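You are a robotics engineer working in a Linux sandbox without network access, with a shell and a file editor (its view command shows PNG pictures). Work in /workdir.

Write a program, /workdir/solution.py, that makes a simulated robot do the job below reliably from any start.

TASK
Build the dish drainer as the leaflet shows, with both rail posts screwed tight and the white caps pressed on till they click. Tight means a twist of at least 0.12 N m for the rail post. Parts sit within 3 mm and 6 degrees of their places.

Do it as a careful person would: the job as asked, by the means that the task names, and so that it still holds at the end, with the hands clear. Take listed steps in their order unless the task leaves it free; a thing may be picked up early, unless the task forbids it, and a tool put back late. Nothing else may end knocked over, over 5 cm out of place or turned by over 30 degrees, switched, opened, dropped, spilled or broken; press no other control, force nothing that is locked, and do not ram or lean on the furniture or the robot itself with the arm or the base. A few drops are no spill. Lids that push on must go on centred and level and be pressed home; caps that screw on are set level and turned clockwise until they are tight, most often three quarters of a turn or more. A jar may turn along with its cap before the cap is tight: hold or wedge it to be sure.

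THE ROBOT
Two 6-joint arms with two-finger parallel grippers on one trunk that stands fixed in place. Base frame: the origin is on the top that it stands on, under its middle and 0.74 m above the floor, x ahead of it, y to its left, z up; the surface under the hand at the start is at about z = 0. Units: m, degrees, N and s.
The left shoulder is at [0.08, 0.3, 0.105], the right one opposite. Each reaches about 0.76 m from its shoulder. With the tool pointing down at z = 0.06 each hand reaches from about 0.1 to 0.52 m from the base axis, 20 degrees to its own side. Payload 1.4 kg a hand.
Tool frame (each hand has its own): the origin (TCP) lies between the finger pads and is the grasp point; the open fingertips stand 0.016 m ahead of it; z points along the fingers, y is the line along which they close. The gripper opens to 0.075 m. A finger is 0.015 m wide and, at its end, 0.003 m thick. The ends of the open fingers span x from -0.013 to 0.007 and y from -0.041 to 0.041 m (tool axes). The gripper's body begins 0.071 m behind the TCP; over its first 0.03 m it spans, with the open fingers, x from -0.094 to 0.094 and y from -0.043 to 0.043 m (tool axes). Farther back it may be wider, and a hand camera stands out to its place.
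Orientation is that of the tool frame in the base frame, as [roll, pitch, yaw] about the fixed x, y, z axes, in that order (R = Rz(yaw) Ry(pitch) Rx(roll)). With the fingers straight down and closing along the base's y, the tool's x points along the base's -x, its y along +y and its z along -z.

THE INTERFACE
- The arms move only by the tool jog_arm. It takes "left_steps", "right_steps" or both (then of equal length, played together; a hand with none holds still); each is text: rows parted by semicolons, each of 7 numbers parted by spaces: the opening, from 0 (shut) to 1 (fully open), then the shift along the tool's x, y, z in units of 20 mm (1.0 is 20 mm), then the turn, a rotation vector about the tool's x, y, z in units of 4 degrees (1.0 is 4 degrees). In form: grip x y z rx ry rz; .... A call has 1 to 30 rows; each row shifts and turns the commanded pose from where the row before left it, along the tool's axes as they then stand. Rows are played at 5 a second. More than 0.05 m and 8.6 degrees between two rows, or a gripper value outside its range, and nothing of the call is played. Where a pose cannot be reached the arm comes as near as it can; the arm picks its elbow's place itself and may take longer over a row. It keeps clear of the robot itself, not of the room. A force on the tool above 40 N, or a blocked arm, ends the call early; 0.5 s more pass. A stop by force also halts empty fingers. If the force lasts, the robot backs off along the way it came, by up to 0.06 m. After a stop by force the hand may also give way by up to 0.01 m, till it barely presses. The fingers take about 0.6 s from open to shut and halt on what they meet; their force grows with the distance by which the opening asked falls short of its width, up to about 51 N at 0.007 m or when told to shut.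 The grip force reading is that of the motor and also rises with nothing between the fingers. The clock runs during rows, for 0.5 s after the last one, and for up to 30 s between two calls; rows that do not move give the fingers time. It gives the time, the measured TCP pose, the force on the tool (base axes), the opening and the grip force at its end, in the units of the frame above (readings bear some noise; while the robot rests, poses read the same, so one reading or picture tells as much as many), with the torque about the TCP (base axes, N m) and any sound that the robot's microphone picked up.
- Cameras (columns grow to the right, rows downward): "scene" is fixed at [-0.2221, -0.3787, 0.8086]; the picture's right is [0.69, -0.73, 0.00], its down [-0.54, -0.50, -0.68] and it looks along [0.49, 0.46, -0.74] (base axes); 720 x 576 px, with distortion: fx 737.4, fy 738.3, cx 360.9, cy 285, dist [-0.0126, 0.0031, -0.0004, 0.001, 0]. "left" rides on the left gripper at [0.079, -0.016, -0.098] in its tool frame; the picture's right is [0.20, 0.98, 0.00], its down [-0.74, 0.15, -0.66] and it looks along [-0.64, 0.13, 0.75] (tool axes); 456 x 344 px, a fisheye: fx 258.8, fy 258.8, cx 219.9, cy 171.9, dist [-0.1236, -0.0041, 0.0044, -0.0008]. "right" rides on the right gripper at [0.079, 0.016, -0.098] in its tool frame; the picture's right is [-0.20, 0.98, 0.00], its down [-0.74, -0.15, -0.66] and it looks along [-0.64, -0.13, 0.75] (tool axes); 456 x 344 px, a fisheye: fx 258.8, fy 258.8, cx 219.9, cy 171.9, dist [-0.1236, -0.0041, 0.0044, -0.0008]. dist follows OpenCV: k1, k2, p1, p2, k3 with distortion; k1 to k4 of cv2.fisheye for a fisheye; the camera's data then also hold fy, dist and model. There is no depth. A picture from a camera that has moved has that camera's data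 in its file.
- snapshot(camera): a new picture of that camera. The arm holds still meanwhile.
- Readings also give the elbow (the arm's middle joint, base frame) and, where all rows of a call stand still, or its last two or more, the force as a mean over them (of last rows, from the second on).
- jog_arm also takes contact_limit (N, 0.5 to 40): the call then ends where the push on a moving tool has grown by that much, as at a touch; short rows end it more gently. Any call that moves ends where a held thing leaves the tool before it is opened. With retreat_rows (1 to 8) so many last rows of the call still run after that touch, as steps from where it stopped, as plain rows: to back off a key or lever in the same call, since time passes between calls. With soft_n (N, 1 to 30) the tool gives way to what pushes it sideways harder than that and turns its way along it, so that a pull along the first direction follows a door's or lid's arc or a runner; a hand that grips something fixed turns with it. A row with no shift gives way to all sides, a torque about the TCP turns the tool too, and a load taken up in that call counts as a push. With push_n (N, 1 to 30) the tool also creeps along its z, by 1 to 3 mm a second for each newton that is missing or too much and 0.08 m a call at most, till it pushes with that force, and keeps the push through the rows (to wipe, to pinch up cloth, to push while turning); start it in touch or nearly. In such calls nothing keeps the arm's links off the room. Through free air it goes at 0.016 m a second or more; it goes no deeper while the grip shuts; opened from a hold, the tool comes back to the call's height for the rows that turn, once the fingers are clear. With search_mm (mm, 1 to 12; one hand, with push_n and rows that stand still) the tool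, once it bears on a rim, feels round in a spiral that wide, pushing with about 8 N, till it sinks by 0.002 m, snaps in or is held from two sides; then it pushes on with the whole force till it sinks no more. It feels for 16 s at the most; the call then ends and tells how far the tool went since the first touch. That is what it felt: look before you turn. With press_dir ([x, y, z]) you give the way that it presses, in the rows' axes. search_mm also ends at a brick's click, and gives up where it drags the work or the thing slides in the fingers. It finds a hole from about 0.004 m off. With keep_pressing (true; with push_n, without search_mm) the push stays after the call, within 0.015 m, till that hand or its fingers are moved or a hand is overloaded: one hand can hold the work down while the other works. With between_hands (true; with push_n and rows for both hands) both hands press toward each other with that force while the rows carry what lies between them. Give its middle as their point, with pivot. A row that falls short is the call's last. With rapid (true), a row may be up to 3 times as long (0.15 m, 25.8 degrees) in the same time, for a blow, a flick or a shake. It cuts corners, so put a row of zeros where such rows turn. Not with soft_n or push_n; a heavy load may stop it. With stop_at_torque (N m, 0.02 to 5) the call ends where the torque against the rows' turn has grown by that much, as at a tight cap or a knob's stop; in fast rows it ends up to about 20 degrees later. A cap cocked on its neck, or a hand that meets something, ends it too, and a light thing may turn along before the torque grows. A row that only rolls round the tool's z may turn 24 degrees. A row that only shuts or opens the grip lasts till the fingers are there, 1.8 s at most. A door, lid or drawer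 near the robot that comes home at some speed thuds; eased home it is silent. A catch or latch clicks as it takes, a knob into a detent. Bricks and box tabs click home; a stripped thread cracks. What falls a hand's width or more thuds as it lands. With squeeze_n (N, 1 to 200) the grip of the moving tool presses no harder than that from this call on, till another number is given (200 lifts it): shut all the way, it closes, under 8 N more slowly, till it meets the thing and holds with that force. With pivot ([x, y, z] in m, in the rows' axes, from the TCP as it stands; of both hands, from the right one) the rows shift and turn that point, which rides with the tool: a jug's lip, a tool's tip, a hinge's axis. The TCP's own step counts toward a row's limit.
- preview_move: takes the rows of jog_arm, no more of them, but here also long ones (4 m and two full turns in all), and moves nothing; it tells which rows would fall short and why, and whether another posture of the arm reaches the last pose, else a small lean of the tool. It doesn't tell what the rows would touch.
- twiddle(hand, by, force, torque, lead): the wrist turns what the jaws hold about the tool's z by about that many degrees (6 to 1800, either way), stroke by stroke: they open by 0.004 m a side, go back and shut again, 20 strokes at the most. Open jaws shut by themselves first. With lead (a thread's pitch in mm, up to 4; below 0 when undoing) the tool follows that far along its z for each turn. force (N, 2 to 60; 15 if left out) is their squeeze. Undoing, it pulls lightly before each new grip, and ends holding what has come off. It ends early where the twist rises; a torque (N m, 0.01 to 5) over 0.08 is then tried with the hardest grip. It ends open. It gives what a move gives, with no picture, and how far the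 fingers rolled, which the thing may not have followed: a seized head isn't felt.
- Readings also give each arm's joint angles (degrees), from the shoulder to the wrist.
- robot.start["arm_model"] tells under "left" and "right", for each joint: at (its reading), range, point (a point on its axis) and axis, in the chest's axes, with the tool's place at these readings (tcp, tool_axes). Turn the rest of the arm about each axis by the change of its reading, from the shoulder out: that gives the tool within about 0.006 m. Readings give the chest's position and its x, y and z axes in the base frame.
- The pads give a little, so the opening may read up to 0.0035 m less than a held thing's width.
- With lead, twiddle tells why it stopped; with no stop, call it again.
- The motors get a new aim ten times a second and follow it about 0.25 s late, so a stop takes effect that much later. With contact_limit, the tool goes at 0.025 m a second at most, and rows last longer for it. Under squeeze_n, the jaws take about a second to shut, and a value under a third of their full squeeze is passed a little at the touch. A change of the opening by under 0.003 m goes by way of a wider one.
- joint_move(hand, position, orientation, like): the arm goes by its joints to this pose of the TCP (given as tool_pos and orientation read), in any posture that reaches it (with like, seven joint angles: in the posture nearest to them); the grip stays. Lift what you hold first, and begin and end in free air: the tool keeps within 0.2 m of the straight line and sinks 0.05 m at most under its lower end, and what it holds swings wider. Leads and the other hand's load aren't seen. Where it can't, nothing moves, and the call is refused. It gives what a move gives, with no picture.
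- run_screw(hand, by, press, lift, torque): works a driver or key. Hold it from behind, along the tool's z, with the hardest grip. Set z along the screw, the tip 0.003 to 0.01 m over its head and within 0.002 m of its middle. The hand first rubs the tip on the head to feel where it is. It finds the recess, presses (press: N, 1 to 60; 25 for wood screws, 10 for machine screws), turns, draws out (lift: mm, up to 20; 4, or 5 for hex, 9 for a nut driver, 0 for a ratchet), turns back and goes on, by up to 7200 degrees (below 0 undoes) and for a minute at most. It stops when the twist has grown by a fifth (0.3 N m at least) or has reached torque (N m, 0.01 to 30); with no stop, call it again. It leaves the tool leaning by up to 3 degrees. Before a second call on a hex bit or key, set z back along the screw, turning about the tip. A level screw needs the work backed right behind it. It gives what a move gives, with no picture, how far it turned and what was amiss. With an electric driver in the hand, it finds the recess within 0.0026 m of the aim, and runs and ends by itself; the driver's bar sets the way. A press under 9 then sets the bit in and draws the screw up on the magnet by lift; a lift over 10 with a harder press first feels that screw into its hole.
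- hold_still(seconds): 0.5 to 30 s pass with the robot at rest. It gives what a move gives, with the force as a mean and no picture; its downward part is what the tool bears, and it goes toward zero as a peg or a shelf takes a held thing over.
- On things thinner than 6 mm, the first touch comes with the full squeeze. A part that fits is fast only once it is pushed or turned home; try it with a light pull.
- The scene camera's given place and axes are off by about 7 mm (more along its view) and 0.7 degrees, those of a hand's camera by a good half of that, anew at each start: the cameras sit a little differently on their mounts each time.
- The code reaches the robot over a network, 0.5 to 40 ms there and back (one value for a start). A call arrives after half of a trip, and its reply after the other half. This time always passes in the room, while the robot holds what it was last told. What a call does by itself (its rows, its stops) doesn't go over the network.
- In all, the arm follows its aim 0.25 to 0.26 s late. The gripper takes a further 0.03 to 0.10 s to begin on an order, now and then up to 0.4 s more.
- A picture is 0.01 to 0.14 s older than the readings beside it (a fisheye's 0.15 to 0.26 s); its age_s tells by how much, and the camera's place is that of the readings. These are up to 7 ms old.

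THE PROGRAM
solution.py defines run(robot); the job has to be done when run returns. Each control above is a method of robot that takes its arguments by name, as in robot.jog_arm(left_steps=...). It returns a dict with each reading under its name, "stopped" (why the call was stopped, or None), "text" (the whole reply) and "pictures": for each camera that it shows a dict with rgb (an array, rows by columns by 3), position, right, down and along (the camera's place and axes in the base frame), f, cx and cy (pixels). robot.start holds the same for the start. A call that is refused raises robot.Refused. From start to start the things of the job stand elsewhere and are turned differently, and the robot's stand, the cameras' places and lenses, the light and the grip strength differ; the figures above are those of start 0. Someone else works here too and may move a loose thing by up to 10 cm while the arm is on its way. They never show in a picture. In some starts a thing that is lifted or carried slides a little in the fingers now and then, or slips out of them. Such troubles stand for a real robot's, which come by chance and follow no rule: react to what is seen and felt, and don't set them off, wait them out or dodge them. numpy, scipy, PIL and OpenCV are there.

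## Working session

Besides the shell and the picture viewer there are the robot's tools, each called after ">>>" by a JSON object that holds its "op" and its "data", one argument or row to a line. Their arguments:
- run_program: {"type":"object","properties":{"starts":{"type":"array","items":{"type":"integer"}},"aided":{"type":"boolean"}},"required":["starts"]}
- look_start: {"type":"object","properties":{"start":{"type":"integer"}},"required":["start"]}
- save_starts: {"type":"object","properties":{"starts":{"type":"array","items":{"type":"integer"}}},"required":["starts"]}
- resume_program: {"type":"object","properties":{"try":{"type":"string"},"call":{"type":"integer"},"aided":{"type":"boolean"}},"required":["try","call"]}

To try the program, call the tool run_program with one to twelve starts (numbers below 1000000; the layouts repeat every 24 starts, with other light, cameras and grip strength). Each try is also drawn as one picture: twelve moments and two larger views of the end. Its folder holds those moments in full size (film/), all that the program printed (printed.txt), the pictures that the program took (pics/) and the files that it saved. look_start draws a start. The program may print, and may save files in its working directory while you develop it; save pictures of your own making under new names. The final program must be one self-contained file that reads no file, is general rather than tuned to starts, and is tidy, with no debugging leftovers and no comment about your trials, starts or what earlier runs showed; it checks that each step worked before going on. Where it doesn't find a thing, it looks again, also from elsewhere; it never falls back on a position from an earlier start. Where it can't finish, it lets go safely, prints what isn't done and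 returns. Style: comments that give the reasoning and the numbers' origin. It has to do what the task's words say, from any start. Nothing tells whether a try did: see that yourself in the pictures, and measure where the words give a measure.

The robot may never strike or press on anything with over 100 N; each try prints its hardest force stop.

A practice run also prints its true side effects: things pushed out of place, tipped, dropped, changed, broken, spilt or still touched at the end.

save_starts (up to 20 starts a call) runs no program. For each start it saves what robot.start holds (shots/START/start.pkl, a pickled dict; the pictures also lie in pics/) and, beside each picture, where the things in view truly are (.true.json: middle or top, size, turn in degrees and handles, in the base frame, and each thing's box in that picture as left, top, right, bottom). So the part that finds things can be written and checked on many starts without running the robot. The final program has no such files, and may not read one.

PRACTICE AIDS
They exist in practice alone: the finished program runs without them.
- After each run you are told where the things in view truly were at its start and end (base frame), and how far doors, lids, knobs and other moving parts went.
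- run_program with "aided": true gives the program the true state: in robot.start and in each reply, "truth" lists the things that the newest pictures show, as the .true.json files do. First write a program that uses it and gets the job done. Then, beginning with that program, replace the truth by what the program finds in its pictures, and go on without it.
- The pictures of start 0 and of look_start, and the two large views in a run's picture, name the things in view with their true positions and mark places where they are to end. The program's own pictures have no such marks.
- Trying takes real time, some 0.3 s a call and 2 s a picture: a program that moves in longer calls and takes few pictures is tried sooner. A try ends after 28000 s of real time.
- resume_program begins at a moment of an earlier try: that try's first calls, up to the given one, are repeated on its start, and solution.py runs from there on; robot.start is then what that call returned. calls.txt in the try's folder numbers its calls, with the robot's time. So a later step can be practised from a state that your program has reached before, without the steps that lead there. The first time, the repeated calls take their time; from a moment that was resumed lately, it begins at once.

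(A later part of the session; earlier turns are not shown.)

```bash
cd /workdir && wc -l src/* && cat build.sh
```

```text
    96 src/10_geom.py
   151 src/20_view.py
   311 src/30_arm.py
   154 src/40_base.py
   187 src/50_parts.py
   188 src/60_world.py
   204 src/70_find.py
   216 src/75_survey.py
   218 src/80_plan.py
   287 src/85_fit.py
   104 src/90_job.py
  2116 total
#!/bin/sh
cd /workdir; if [ -n "$1" ]; then cat src/*.py dev/logwrap.py "$@" > solution.py; else cat src/*.py > solution.py; fi; python3 -m py_compile solution.py
```

```bash
cd /workdir && cat src/10_geom.py src/20_view.py src/30_arm.py
```

```text
from collections import namedtuple
from contextlib import contextmanager
from itertools import islice, product

import cv2
import numpy as np
from scipy.ndimage import distance_transform_edt, map_coordinates
from scipy.sparse.csgraph import dijkstra
from scipy.spatial.transform import Rotation

MM = 0.001
DEG = np.pi / 180
EX, EY, EZ = np.eye(3)


# ---------------------------------------------------------------- geometry
# Poses are 4 x 4 matrices; every helper also takes stacks of them.

def norm(v):
    return np.linalg.norm(v, axis=-1)


def unit(v):
    return v / (norm(v)[..., None] + 1e-12)


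def wrap(angle):
    return (angle + np.pi) % (2 * np.pi) - np.pi


def ramp(values, low, high):
    return np.clip((values - low) / (high - low), 0, 1)


def pose(position=(0, 0, 0), turn=np.eye(3)):
    position, turn = np.asarray(position, float), np.asarray(turn, float)
    T = np.zeros(np.broadcast_shapes(position.shape[:-1], turn.shape[:-2]) + (4, 4))
    T[..., :3, :3], T[..., :3, 3], T[..., 3, 3] = turn, position, 1
    return T


def shift(x=0.0, y=0.0, z=0.0):
    return pose(np.stack(np.broadcast_arrays(x, y, z), -1))


def spin(axis, angle):
    """A turn about the x (0), y (1) or z (2) axis."""
    i, j = (axis + 1) % 3, (axis + 2) % 3
    T = np.tile(np.eye(4), np.shape(angle) + (1, 1))
    T[..., i, i] = T[..., j, j] = np.cos(angle)
    T[..., j, i] = np.sin(angle)
    T[..., i, j] = -T[..., j, i]
    return T


def nudge(v):
    """The pose of six numbers: a shift, then a rotation vector."""
    return pose(v[:3], cv2.Rodrigues(np.array(v[3:6], float))[0])


def turn_of(T):
    return Rotation.from_matrix(T[..., :3, :3]).as_rotvec()


def inverse(T):
    back = np.swapaxes(T[..., :3, :3], -1, -2)
    return pose(-(back @ T[..., :3, 3:])[..., 0], back)


def apply(T, points):
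    points = np.asarray(points, float)
    if points.ndim == 1:
        return T[..., :3, :3] @ points + T[..., :3, 3]
    return points @ np.swapaxes(T[..., :3, :3], -1, -2) + T[..., None, :3, 3]


def flat_pose(x, y, yaw, z=0.0):
    return shift(x, y, z) @ spin(2, yaw)


def yaw_of(T):
    return np.arctan2(T[..., 1, 0], T[..., 0, 0])


def circle(radius, count, z=0.0):
    a = np.arange(count) * 2 * np.pi / count
    return np.stack([radius * np.cos(a), radius * np.sin(a), np.full(count, z)], -1)


def grid(*axes):
    return np.stack(np.meshgrid(*axes, indexing="ij"), -1).reshape(-1, len(axes))


def jacobian(function, x, step=1e-6):
    value = function(x)
    return value, np.stack([(function(x + step * e) - value) / step for e in np.eye(len(x))], -1)


# ---------------------------------------------------------------- pictures

EDGE_NOISE = 0.5    # px; edges scatter by 0.1 to 0.2 px, but neighbouring ones err together


class View:
    """A picture with its lens and the camera's pose (x right, y down, z along the view)."""

    def __init__(self, picture):
        self.rgb = np.asarray(picture["rgb"], np.float32)
        self.focal = np.array([picture["f"], picture.get("fy", picture["f"])])
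        self.centre = np.array([picture["cx"], picture["cy"]])
        self.fisheye = picture.get("model") == "fisheye"
        self.dist = np.asarray(picture.get("dist", np.zeros(5)), float)
        axes = np.array([picture["right"], picture["down"], picture["along"]], float).T
        self.pose = pose(picture["position"], Rotation.from_matrix(axes).as_matrix())
        self.size = np.array(self.rgb.shape[1::-1])
        self.smooth = cv2.GaussianBlur(self.rgb, (0, 0), 0.7)
        self.arm = None
        # Where the room shows: off the border and, for a fisheye, inside its image circle.
        self.open = np.zeros(self.rgb.shape[:2], np.uint8)
        self.open[3:-3, 3:-3] = 1
        if self.fisheye:
            rows, columns = np.indices(self.open.shape)
            self.open[np.hypot(columns - self.centre[0], rows - self.centre[1]) > 0.89 * self.focal[0]] = 0

    @property
    def eye(self):
        return self.pose[:3, 3]

    def lens(self, points):
        """Pixels of points given in the camera's axes."""
        k = self.dist
        if self.fisheye:
            r = np.hypot(points[..., 0], points[..., 1]) + 1e-12
            t = np.minimum(np.arctan2(r, points[..., 2]), 1.5)
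            s = t * t
            scale = t * (1 + s * (k[0] + s * (k[1] + s * (k[2] + s * k[3])))) / r
            return self.centre + self.focal * points[..., :2] * scale[..., None]
        depth = np.maximum(points[..., 2], 0.05)
        x, y = points[..., 0] / depth, points[..., 1] / depth
        s = np.minimum(x * x + y * y, 1.5)
        g = 1 + s * (k[0] + s * (k[1] + s * k[4]))
        return self.centre + self.focal * np.stack([x * g + 2 * k[2] * x * y + k[3] * (s + 2 * x * x),
                                                    y * g + 2 * k[3] * x * y + k[2] * (s + 2 * y * y)], -1)

    def project(self, points):
        return self.lens((np.asarray(points) - self.eye) @ self.pose[:3, :3])

    def shows(self, pixels):
        at = np.clip(np.round(pixels), 0, self.size - 1).astype(int)
        return self.open[at[..., 1], at[..., 0]] > 0

    def rays(self, pixels):
        """Unit directions, in base axes, of pixels."""
        m = (np.asarray(pixels, float) - self.centre) / self.focal
        if self.fisheye:
            angles = np.linspace(0, 1.5, 1500)
            radii = (self.lens(np.stack([np.sin(angles), 0 * angles, np.cos(angles)], -1)) - self.centre) / self.focal
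            t = np.interp(norm(m), radii[:, 0], angles)[..., None]
            d = np.concatenate([unit(m) * np.sin(t), np.cos(t)], -1)
        else:
            d = np.concatenate([m, np.ones_like(m[..., :1])], -1)
            for _ in range(6):
                d[..., :2] += m - (self.lens(d) - self.centre) / self.focal
        return unit(d) @ self.pose[:3, :3].T

    def on_level(self, pixels, z):
        """Where the rays of these pixels come down to the height z."""
        d = self.rays(pixels)
        return self.eye + d * ((z - self.eye[2]) / np.minimum(d[..., 2], -1e-3))[..., None]


def sample(image, pixels):
    """Bilinear values of an image at pixels; a last axis of channels is kept."""
    at = [pixels[..., 1], pixels[..., 0]]
    if image.ndim == 2:
        return map_coordinates(image, at, order=1, mode="nearest")
    return np.stack([map_coordinates(image[..., c], at, order=1, mode="nearest") for c in range(image.shape[2])], -1)


def edge_normals(view, points, tangents, outward):
    """Pixels of outline points, and the picture's unit normals that point off the thing."""
    pixels = view.project(points)
    along = unit(view.project(points + 1e-4 * tangents) - pixels)
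    normals = np.stack([along[..., 1], -along[..., 0]], -1)
    side = ((view.project(points + 1e-4 * outward) - pixels) * normals).sum(-1)
    return pixels, normals * np.where(side < 0, -1, 1)[..., None]


def find_edges(view, pixels, normals, reach, likeness):
    """The offset along each normal of the best colour edge near by, and a weight from 0 to 1 for it.

    likeness is an image that is high on the thing; only edges at which it falls outward count.
    """
    steps = np.arange(-reach - 1.5, reach + 1.51, 0.5)
    line = pixels[:, None] + steps[:, None] * normals[:, None]
    colour = sample(view.smooth, line)
    slope = norm(colour[:, 2:] - colour[:, :-2])
    before, peak, after = slope[:, :-2], slope[:, 1:-1], slope[:, 2:]
    steps, line = steps[2:-2], line[:, 2:-2]
    merit = np.where((peak >= before) & (peak > after) & (peak > 3), peak / (peak + 15), 0)
    if likeness is not None:
        fall = sample(likeness, line - 2 * normals[:, None]) - sample(likeness, line + 2 * normals[:, None])
        merit = merit * np.clip(fall / 0.15, 0, 1)
    rows, best = np.arange(len(pixels)), (merit * np.exp(-(steps / reach) ** 2)).argmax(1)
    before, peak, after = before[rows, best], peak[rows, best], after[rows, best]
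    offset = steps[best] + np.clip(0.25 * (after - before) / np.maximum(2 * peak - before - after, 1e-6), -0.5, 0.5)
    return offset, merit[rows, best]


def fit_edges(view, outline, spread, likeness, reaches=(5, 3, 2, 1.5), start=None, usable=None):
    """Fits the numbers x of outline(x) -> (points, tangents, outward) to the picture's edges.

    spread is how far each number may be from zero. Gives x, what the edges alone tell about x
    (an information matrix), and for each usable outline point whether an edge confirms it.
    """
    x = np.zeros(len(spread)) if start is None else np.array(start, float)
    prior = np.diag(np.asarray(spread, float) ** -2)
    for reach in reaches:
        points, tangents, outward = outline(x)
        pixels, normals = edge_normals(view, points, tangents, outward)
        seen = view.shows(pixels) if usable is None else view.shows(pixels) & usable(points)
        offset, merit = find_edges(view, pixels, normals, reach, likeness)
        edges, merit = pixels + offset[:, None] * normals, merit * seen
        miss, J = jacobian(lambda y: ((view.project(outline(y)[0]) - edges) * normals).sum(1), x)
        step = np.zeros(len(x))
        for width in (reach, 0.5 * reach, 0.25 * reach, 0.25 * reach):
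            weight = merit / (1 + ((miss + J @ step) / width) ** 2) ** 2 / EDGE_NOISE ** 2
            information = J.T @ (weight[:, None] * J)
            step = -np.linalg.solve(information + prior, J.T @ (weight * miss) + prior @ x)
        x = x + step
    return x, information, ((np.abs(miss + J @ step) < 1.0) & (merit > 0.15))[seen]


def contrast(view, outline, shifts, likeness):
    """For each shift of an outline, how clearly the thing is inside it and something else outside."""
    points, tangents, outward = outline
    normals = edge_normals(view, points, tangents, outward)[1]
    pixels = view.project(points + shifts[:, None])
    if likeness is None:
        # Any edge that runs the outline's way counts.
        inside, outside, ahead, behind = [sample(view.smooth, pixels + 1.2 * way * step)
                                          for step in (normals, normals[:, ::-1] * [1, -1]) for way in (-1, 1)]
        edge = np.maximum(norm(inside - outside) - norm(ahead - behind), 0)
        fall = edge / (edge + 15) - 0.3
    else:
        fall = sample(likeness, pixels - 2 * normals) - sample(likeness, pixels + 2 * normals)
    return np.where(view.shows(pixels), np.clip(fall, -0.3, 0.6), -0.1 * (likeness is None)).sum(1)


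# ---------------------------------------------------------------- the arms
# Joints here: azimuth, shoulder, elbow, wrist pitch, side tilt (0 when straight), roll.

DOWN = pose(turn=np.diag([-1.0, 1.0, -1.0]))
MAX_OPENING = 75 * MM
LINK_RADIUS, LINK_BALLS = 45 * MM, 9
PARKED = np.array([0, -25, 75, 80, 0, 0]) * DEG     # the hand high over its own side of the table
# Each joint is a spring toward its aim (N m per radian). Friction holds it back by a fixed angle and by a share of its
# load, as if a force acted at the hand's middle; a little of the hand's weight is not carried; damping holds a joint
# back by a share of what it covers in a row. All of this comes from comparing aims with readings.
STIFFNESS = np.array([80, 80, 80, 10, 10, 10.0])
FRICTION = np.array([0.32, 0.0, 0.05, 0.45, 0.62, 0.55]) * DEG
LOAD_FRICTION, SAG = np.array([0, 4.1, 4.1, 1.0, 1.0, 0]), 0.45      # N
HAND_MIDDLE = np.array([-0.04, 0, -0.11])
LAG = np.array([0.3, 0.3, 0.3, 0.75, 0.75, 0.75])
TURN_BACK = np.array([0.35, 0.9, 0.9, 0.8, 0.8, 0.8])      # the share of its friction at which a joint turns back
# One finger's edges in mm (tool x, distance from its pad's face, tool z), fitted to hand camera pictures:
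# down the sloping far side, round the tip, and up the outside of the straight near side.
FINGER = np.array([(-56.4, 2.6, -43.8), (-17.2, -0.1, -0.9), (-4.2, -0.2, 13.8), (5.2, 0.0, 14.2),
                   (7.0, 2.1, 14.7), (7.1, 7.1, -13.5), (7.1, 21.6, -48.5), (4.1, 25.8, -52.2)]) * MM
FINGER_SAMPLES = (8, 5, 2, 1, 6, 8, 3)
# What makes the true hand differ from the one that is read, with the likely size of each: joint zeros,
# sag of four joints under gravity, link lengths, the foot's place and lean, the hand's place and lean.
ERROR_SPREAD = np.r_[np.array([1, 1.5, 1.5, 2.5, 2.5, 2.5]) * DEG, [1.0 * DEG] * 4, [2 * MM] * 3,
                     [6 * MM] * 3, [0.7 * DEG] * 2, [1 * MM] * 3, [0.25 * DEG] * 2]


def tool_pose(position, azimuth, pitch):
    """The hand pointing down, then pitched so that its fingers point toward the azimuth; the jaws stay level."""
    return pose(position) @ spin(2, azimuth) @ spin(1, -np.asarray(pitch)) @ DOWN


def finger_outline(opening):
    points, tangents, outward = [], [], []
    for side in (1, -1):
        corners = (FINGER + [0, opening / 2, 0]) * [1, side, 1]
        middle = np.array([-4 * MM, side * (opening / 2 + 4 * MM), -15 * MM])
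        for a, b, count in zip(corners, corners[1:], FINGER_SAMPLES):
            points.append(np.linspace(a, b, count + 2)[1:-1])
            tangents.append(np.tile(unit(b - a), (count, 1)))
            outward.append(unit(points[-1] - middle))
    return np.concatenate(points), np.concatenate(tangents), np.concatenate(outward)


def finger_balls():
    """Balls (x, distance from the pad's face, z, radius) that cover one finger, a wedge that thickens upward."""
    levels = [(13, -6, 2.5), (6, -11, 2.5), (-2, -18, 2.7), (-10, -25, 3.3), (-19, -33, 4.7), (-30, -44, 7),
              (-43, -56, 10), (-58, -94, 13)]
    return np.array([(x, r, z, r) for z, far, r in levels
                     for x in np.linspace(far + r, 7 - r, int((7 - far - 2 * r) / max(1.8 * r, 8.5)) + 2)]) * MM


FINGER_BALLS = finger_balls()
# The rest of the hand in mm, measured in pictures of it: body, motor, cable box and the camera's stalk.
HAND_BALLS = np.array([(x, y, -74, 17) for x in (-79, -55, -32, -8) for y in (-28, 0, 28)]
                      + [(-44, 0, z, 34) for z in (-110, -145, -180)] + [(-84, 0, -98, 18)]
                      + [(x, 0, -120, 12) for x in (0, 20, 40, 60)]) * MM


def row(step, opening):
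    numbers = np.r_[min(opening / MAX_OPENING, 1), step[:3, 3] / 0.02, turn_of(step) / (4 * DEG)]
    return " ".join(f"{number:.5f}" for number in numbers)


class Setback(Exception):
    """A step did not work out; the caller may look again and retry."""


class Arm:
    """One arm: its geometry, its calibration, and the calls that move it."""

    def __init__(self, robot, side):
        self.robot, self.side = robot, side
        model = robot.start["arm_model"][side]
        points = np.array(model["point"]) + robot.start["chest position"]
        at, ranges = np.array(model["at"]) * DEG, np.array(model["range"]) * DEG
        self.foot = np.r_[points[0, :2], 0.0]
        self.shoulder = shift(norm((points[1] - points[0])[:2]), 0, points[1, 2])
        upper, fore = points[3] - points[1], points[4] - points[3]
        tilt_axis = np.array(model["axis"][5])
        wrist = points[5] + tilt_axis * (tilt_axis @ (points[4] - points[5]))
        self.lengths = np.array([norm(upper), norm(fore), norm(wrist - points[4])])
        self.elbow_bend = np.arccos(unit(fore)[2]) - at[1] - at[3]
        self.reach = pose(np.array(model["tool_axes"]) @ (model["tcp"] - wrist + robot.start["chest position"]))
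        self.limits = np.array([np.sort(ranges[0] * model["axis"][0][2]), ranges[1], ranges[3], ranges[4],
                                ranges[5] - np.pi / 2, ranges[6]])
        # Rows are poses, so keep off the straight elbow and the sideways wrist, where poses leave joints open.
        self.limits[2, 0], self.limits[4] = 12 * DEG - self.elbow_bend, (-70 * DEG, 70 * DEG)
        self.error = np.zeros(len(ERROR_SPREAD))
        self.held, self.anchored, self.strain, self.clicked = None, False, np.zeros(6), False
        self.note(robot.start)
        self.mount = inverse(self.read) @ View(robot.start["pictures"][side]).pose
        self.aim, self.opening = self.q.copy(), MAX_OPENING

    def frames(self, q, longer=np.zeros(3)):
        """Poses of the shoulder, elbow, wrist pitch joint, wrist centre and tool."""
        q, (upper, fore, hand) = np.moveaxis(np.asarray(q), -1, 0), self.lengths + longer
        shoulder = pose(self.foot) @ spin(2, q[0]) @ self.shoulder @ spin(1, q[1])
        elbow = shoulder @ shift(z=upper) @ spin(1, q[2] + self.elbow_bend)
        knuckle = elbow @ shift(z=fore) @ spin(1, q[3] - self.elbow_bend - np.pi)
        wrist = knuckle @ shift(z=-hand)
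        return shoulder, elbow, knuckle, wrist, wrist @ spin(0, q[4]) @ spin(2, q[5]) @ DOWN @ self.reach

    def solve(self, T):
        """The joints at which the tool reads T; not-a-number where that is out of reach."""
        W = T @ inverse(self.reach) @ DOWN
        centre = W[..., :3, 3] - self.foot
        azimuth = np.arctan2(centre[..., 1], centre[..., 0])
        R = spin(2, -azimuth) @ W
        lean = np.arctan2(R[..., 0, 2], R[..., 2, 2])
        tilt, roll = -np.arcsin(np.clip(R[..., 1, 2], -1, 1)), np.arctan2(R[..., 1, 0], R[..., 1, 1])
        upper, fore, hand = self.lengths
        out = norm(centre[..., :2]) + hand * np.sin(lean) - self.shoulder[0, 3]
        up = centre[..., 2] + hand * np.cos(lean) - self.shoulder[2, 3]
        cosine = (out ** 2 + up ** 2 - upper ** 2 - fore ** 2) / (2 * upper * fore)
        bend = np.arccos(np.where(np.abs(cosine) < 1, cosine, np.nan))
        shoulder = np.arctan2(out, up) - np.arctan2(fore * np.sin(bend), upper + fore * np.cos(bend))
        elbow = bend - self.elbow_bend
        return np.stack([azimuth, shoulder, elbow, wrap(lean + np.pi - shoulder - elbow), tilt, roll], -1)

    def true_pose(self, q, error=None):
        """Where the tool really is when the joints read q."""
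        e = self.error if error is None else error
        shoulder, elbow, knuckle, wrist, tool = self.frames(q)
        weight = apply(tool, HAND_MIDDLE)
        sag = np.zeros(np.shape(q))
        for joint, frame, axis, span in ((1, shoulder, 1, 0.3), (2, elbow, 1, 0.3), (3, knuckle, 1, 0.1),
                                         (4, wrist, 0, 0.06)):
            lever = np.cross(weight - frame[..., :3, 3], -EZ)
            sag[..., joint] = e[5 + joint] * (lever * frame[..., :3, axis]).sum(-1) / span
        stand = pose(self.foot) @ nudge(np.r_[e[13:18], 0]) @ pose(-self.foot)
        return stand @ self.frames(q + e[:6] + sag, e[10:13])[-1] @ nudge(np.r_[e[18:23], 0])

    def joints_for(self, T):
        """The joint readings that put the tool really at T."""
        wanted = T
        for _ in range(4):
            q = self.solve(wanted)
            wanted = wanted @ inverse(self.true_pose(q)) @ T
        return self.solve(wanted)

    def room(self, q):
        """The angle left to the nearest joint limit; very negative out of reach."""
        return np.nan_to_num(np.minimum(q - self.limits[:, 0], self.limits[:, 1] - q).min(-1), nan=-9.0)

    def balls(self, q, opening):
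        """Centres and radii of balls that cover the arm; those of the links come first."""
        shoulder, elbow, knuckle, wrist, _ = self.frames(q + self.error[:6])
        fingers = FINGER_BALLS + [0, opening / 2, 0, 0]
        camera = np.r_[apply(self.mount, -0.017 * EZ), 0.024]
        hand = np.r_[[camera], HAND_BALLS, fingers, fingers * [1, -1, 1, 1]]
        links = [apply(shoulder, np.outer([0.2], EZ)), apply(elbow, np.outer(np.linspace(0, self.lengths[1], 6), EZ)),
                 apply(wrist, np.outer([0.04, 0.075], EX))]
        return (np.concatenate(links + [apply(self.true_pose(q), hand[:, :3])], -2),
                np.r_[[LINK_RADIUS] * 7, 0.036, 0.036, hand[:, 3]])

    def rates(self, q, point):
        """How a point that rides with the tool shifts with each joint."""
        places = apply(self.frames(q + 1e-5 * np.eye(7, 6, -1))[-1], point)
        return (places[1:] - places[0]).T / 1e-5

    def give(self, point):
        """How far a point of the tool gives way for each newton on it, as a matrix in base axes."""
        rates = self.rates(self.q, point)
        return rates @ (rates / STIFFNESS).T

    @property
    def pose(self):
        return self.true_pose(self.q)

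    def note(self, reply):
        turn = Rotation.from_euler("xyz", reply[self.side + "_orientation"], degrees=True).as_matrix()
        self.read = pose(reply[self.side + "_tool_pos"], turn)
        self.q = self.solve(self.read)
        self.width = reply[self.side + "_gripper_width"]
        self.twist = reply[self.side + "_wrist_torque"][2]
        self.posture = reply[self.side + "_joint angles"]
        self.clicked |= "snap" in (reply.get("heard") or "")
        self.force, self.reply = np.array(reply[self.side + "_ft_force"]), reply  # trace
        return reply

    def grips(self, kind):
        """Whether the shut jaws stand as far apart as such a thing is wide; the pads give by about 1.5 mm."""
        return abs(self.width + 1.5 * MM - kind.width) < 3 * MM

    def rows(self, path, opening=None):
        """The jog rows that lead the aim through these joint angles, one row for each unless it is too long."""
        if opening is not None:
            self.opening = opening
        rows = []
        for q in path:
            step = inverse(self.frames(self.aim)[-1]) @ self.frames(q)[-1]
            count = int(max(norm(step[:3, 3]) / 0.04, norm(turn_of(step)) / (8 * DEG))) + 1
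            T = self.frames(np.linspace(self.aim, q, count + 1))[-1]
            rows += [row(step, self.opening) for step in inverse(T[:-1]) @ T[1:]]
            self.aim = np.array(q)
        return rows

    def allows(self, q, opening):
        """Asks the robot whether it would go to these joint angles, which it may refuse near its own body."""
        step = inverse(self.frames(self.aim)[-1]) @ self.frames(q)[-1]
        return "no clear posture" not in self.robot.preview_move(**{self.side + "_steps": row(step, opening)})["text"]

    def jog(self, rows, **options):
        for first in range(0, len(rows), 30):
            reply = self.note(self.robot.jog_arm(**{self.side + "_steps": ";".join(rows[first:first + 30])}, **options))
            if reply["stopped"] or "out of reach" in reply["text"]:
                self.aim, self.strain, self.anchored = self.q.copy(), np.zeros(6), False
                raise Setback(f"the {self.side} arm was held up ({reply['stopped'] or 'out of reach'})")

    def loads(self, q):
        """By what angles friction holds each joint back there, and by what angles weight bends it."""
        lever = self.rates(q, HAND_MIDDLE)[2] / STIFFNESS
        sag = SAG * lever
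        if self.held:
            sag += self.held.kind.weight * self.rates(q, apply(self.held.local, self.held.kind.middle))[2] / STIFFNESS
        return FRICTION + LOAD_FRICTION * np.abs(lever), sag

    def within_limits(self, path, point):
        """Where a path passes the wrist's limits a little, the hand stays askew, with a point of the tool in place."""
        if self.room(path).min() < -8 * DEG:
            raise Setback(f"the {self.side} hand cannot reach there")
        kept = np.clip(path, *(self.limits + [DEG, -DEG]).T)
        for k in np.flatnonzero((kept != path).any(1)):
            rates = self.rates(kept[k], point)
            kept[k, :3] += np.linalg.pinv(rates[:, :3], 0.1) @ rates @ (path[k] - kept[k])
        return kept

    def move(self, path, opening=None, still=0, forces=np.zeros(3), point=np.zeros(3), **options):
        """Leads the joints through a path, a row for each entry, while a point of the tool pushes with these forces.

        The aims run ahead of the path by the joints' friction and lag, and by what their springs need for the force.
        """
        path, last, aims = self.within_limits(path, point), self.q, []
        way = np.clip((self.aim - self.strain - self.q) / (self.loads(self.q)[0] + 1e-6), -1, 1)
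        for q, following, force in zip(path, np.r_[path[1:], path[-1:]], np.broadcast_to(forces, (len(path), 3))):
            (friction, sag), moves = self.loads(q), np.abs(q - last) > 0.1 * DEG
            way, last = np.where(moves, np.sign(q - last), way), np.where(moves, q, last)
            self.strain = sag + force @ self.rates(q, point) / STIFFNESS
            aims.append(np.clip(q + way * friction + LAG * (following - q) + self.strain, *self.limits.T))
        self.jog(self.rows(aims + aims[-1:] * still, opening), **options)

    def settle(self, path, point):
        """Follows a path through free air, then corrects by the readings till a point of the tool is where it should be.

        A joint that has to turn back gets less than its full friction added, so that it stops short rather than beyond.
        """
        self.move(path, still=1, point=point)
        q, friction = self.within_limits(path, point)[-1], self.loads(path[-1])[0]
        for count in range(3):
            miss = q - self.q
            trace('      settle', count, self.rates(q, point) @ miss * 1000, miss / DEG)
            if norm(self.rates(q, point) @ miss * [1, 1, 0.3]) < 0.8 * MM:
                break
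            pull = np.maximum(np.sign(miss) * (self.aim - self.strain - self.q), TURN_BACK * friction)
            aim = np.where(np.abs(miss) > 0.08 * DEG, q + self.strain + np.sign(miss) * pull, self.aim)
            self.jog(self.rows([np.clip(aim, *self.limits.T)] * 2))

    def grip(self, opening, **options):
        """Sets the jaws. The springs are slackened first, or the hand would jump as it lets go."""
        self.strain = SAG * self.rates(self.q, HAND_MIDDLE)[2] / STIFFNESS
        self.jog(self.rows([self.q + self.strain]) + self.rows([self.aim] * 2, opening), **options)

    def anchor(self, q):
        """Goes to joint angles by an absolute move; rows are relative, so only this makes the aim known."""
        T = self.frames(q)[-1]
        angles = Rotation.from_matrix(T[:3, :3]).as_euler("xyz", degrees=True)
        self.note(self.robot.joint_move(hand=self.side, position=T[:3, 3].tolist(), orientation=angles.tolist(),
                                        like=self.posture))
        self.aim, self.strain, self.anchored = np.array(q), np.zeros(6), True

    def view(self, picture, width):
        """A picture of this hand's camera with the calibrated pose, and with the gripper blanked out."""
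        view = View(picture)
        view.arm, view.q, view.pose = self, self.q, self.mount
        for side in (1, -1):
            rim = (np.r_[FINGER, [(0.007, 0.028, -0.075), (-0.08, 0, -0.075)]] + [0, width / 2, 0]) * [1, side, 1]
            pad = np.array([(0.007, 0, 0.014), (0.007, 0, -0.075)]) + [0, side * width / 2, 0]
            for corners in (rim, np.r_[pad, rim[[8, 7, 6, 5, 4]]], np.r_[pad, rim[[9, 0, 1, 2]]]):
                edge = np.linspace(corners, np.roll(corners, -1, 0), 6, axis=1).reshape(-1, 3)
                polygon = [np.round(view.project(edge)).astype(np.int32)]
                cv2.polylines(cv2.fillPoly(view.open, polygon, 0), polygon, True, 0, 5)
        body = view.project(np.linspace((0.007, -0.075, -0.059), (0.007, 0.075, -0.059), 20))
        cv2.fillPoly(view.open, [np.r_[body, body[[-1, 0]] + [0, 400]].astype(np.int32)], 0)
        view.pose = self.pose @ self.mount
        return view

    def look(self):
        reply = self.robot.snapshot(camera=self.side)
        self.clicked |= "snap" in (reply.get("heard") or "")
        return self.view(reply["pictures"][self.side], self.width)

    def find_mount(self, picture):
        """Finds how the camera really sits on the hand, from where the fingers show in its picture."""
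        view = View(picture)
        view.pose = inverse(self.read) @ view.pose
        dark = -np.log(view.smooth.max(2) + 10)
        points, tangents, outward = finger_outline(self.width)

        def moved(x):
            return pose(view.eye) @ nudge(x) @ pose(-view.eye)

        shifts = grid(*[np.arange(-12, 12.1, 1.2) * MM] * 3)
        start = shifts[contrast(view, (points, tangents, outward), shifts, dark).argmax()]
        x, _, hits = fit_edges(view, lambda x: (apply(moved(x), points), tangents, outward),
                               [4 * MM] * 3 + [0.25 * DEG] * 3, dark, (3, 2, 1.5), np.r_[start, 0, 0, 0])
        if hits.mean() > 0.7:
            self.mount = inverse(moved(x)) @ view.pose
        return hits.mean() > 0.7
```

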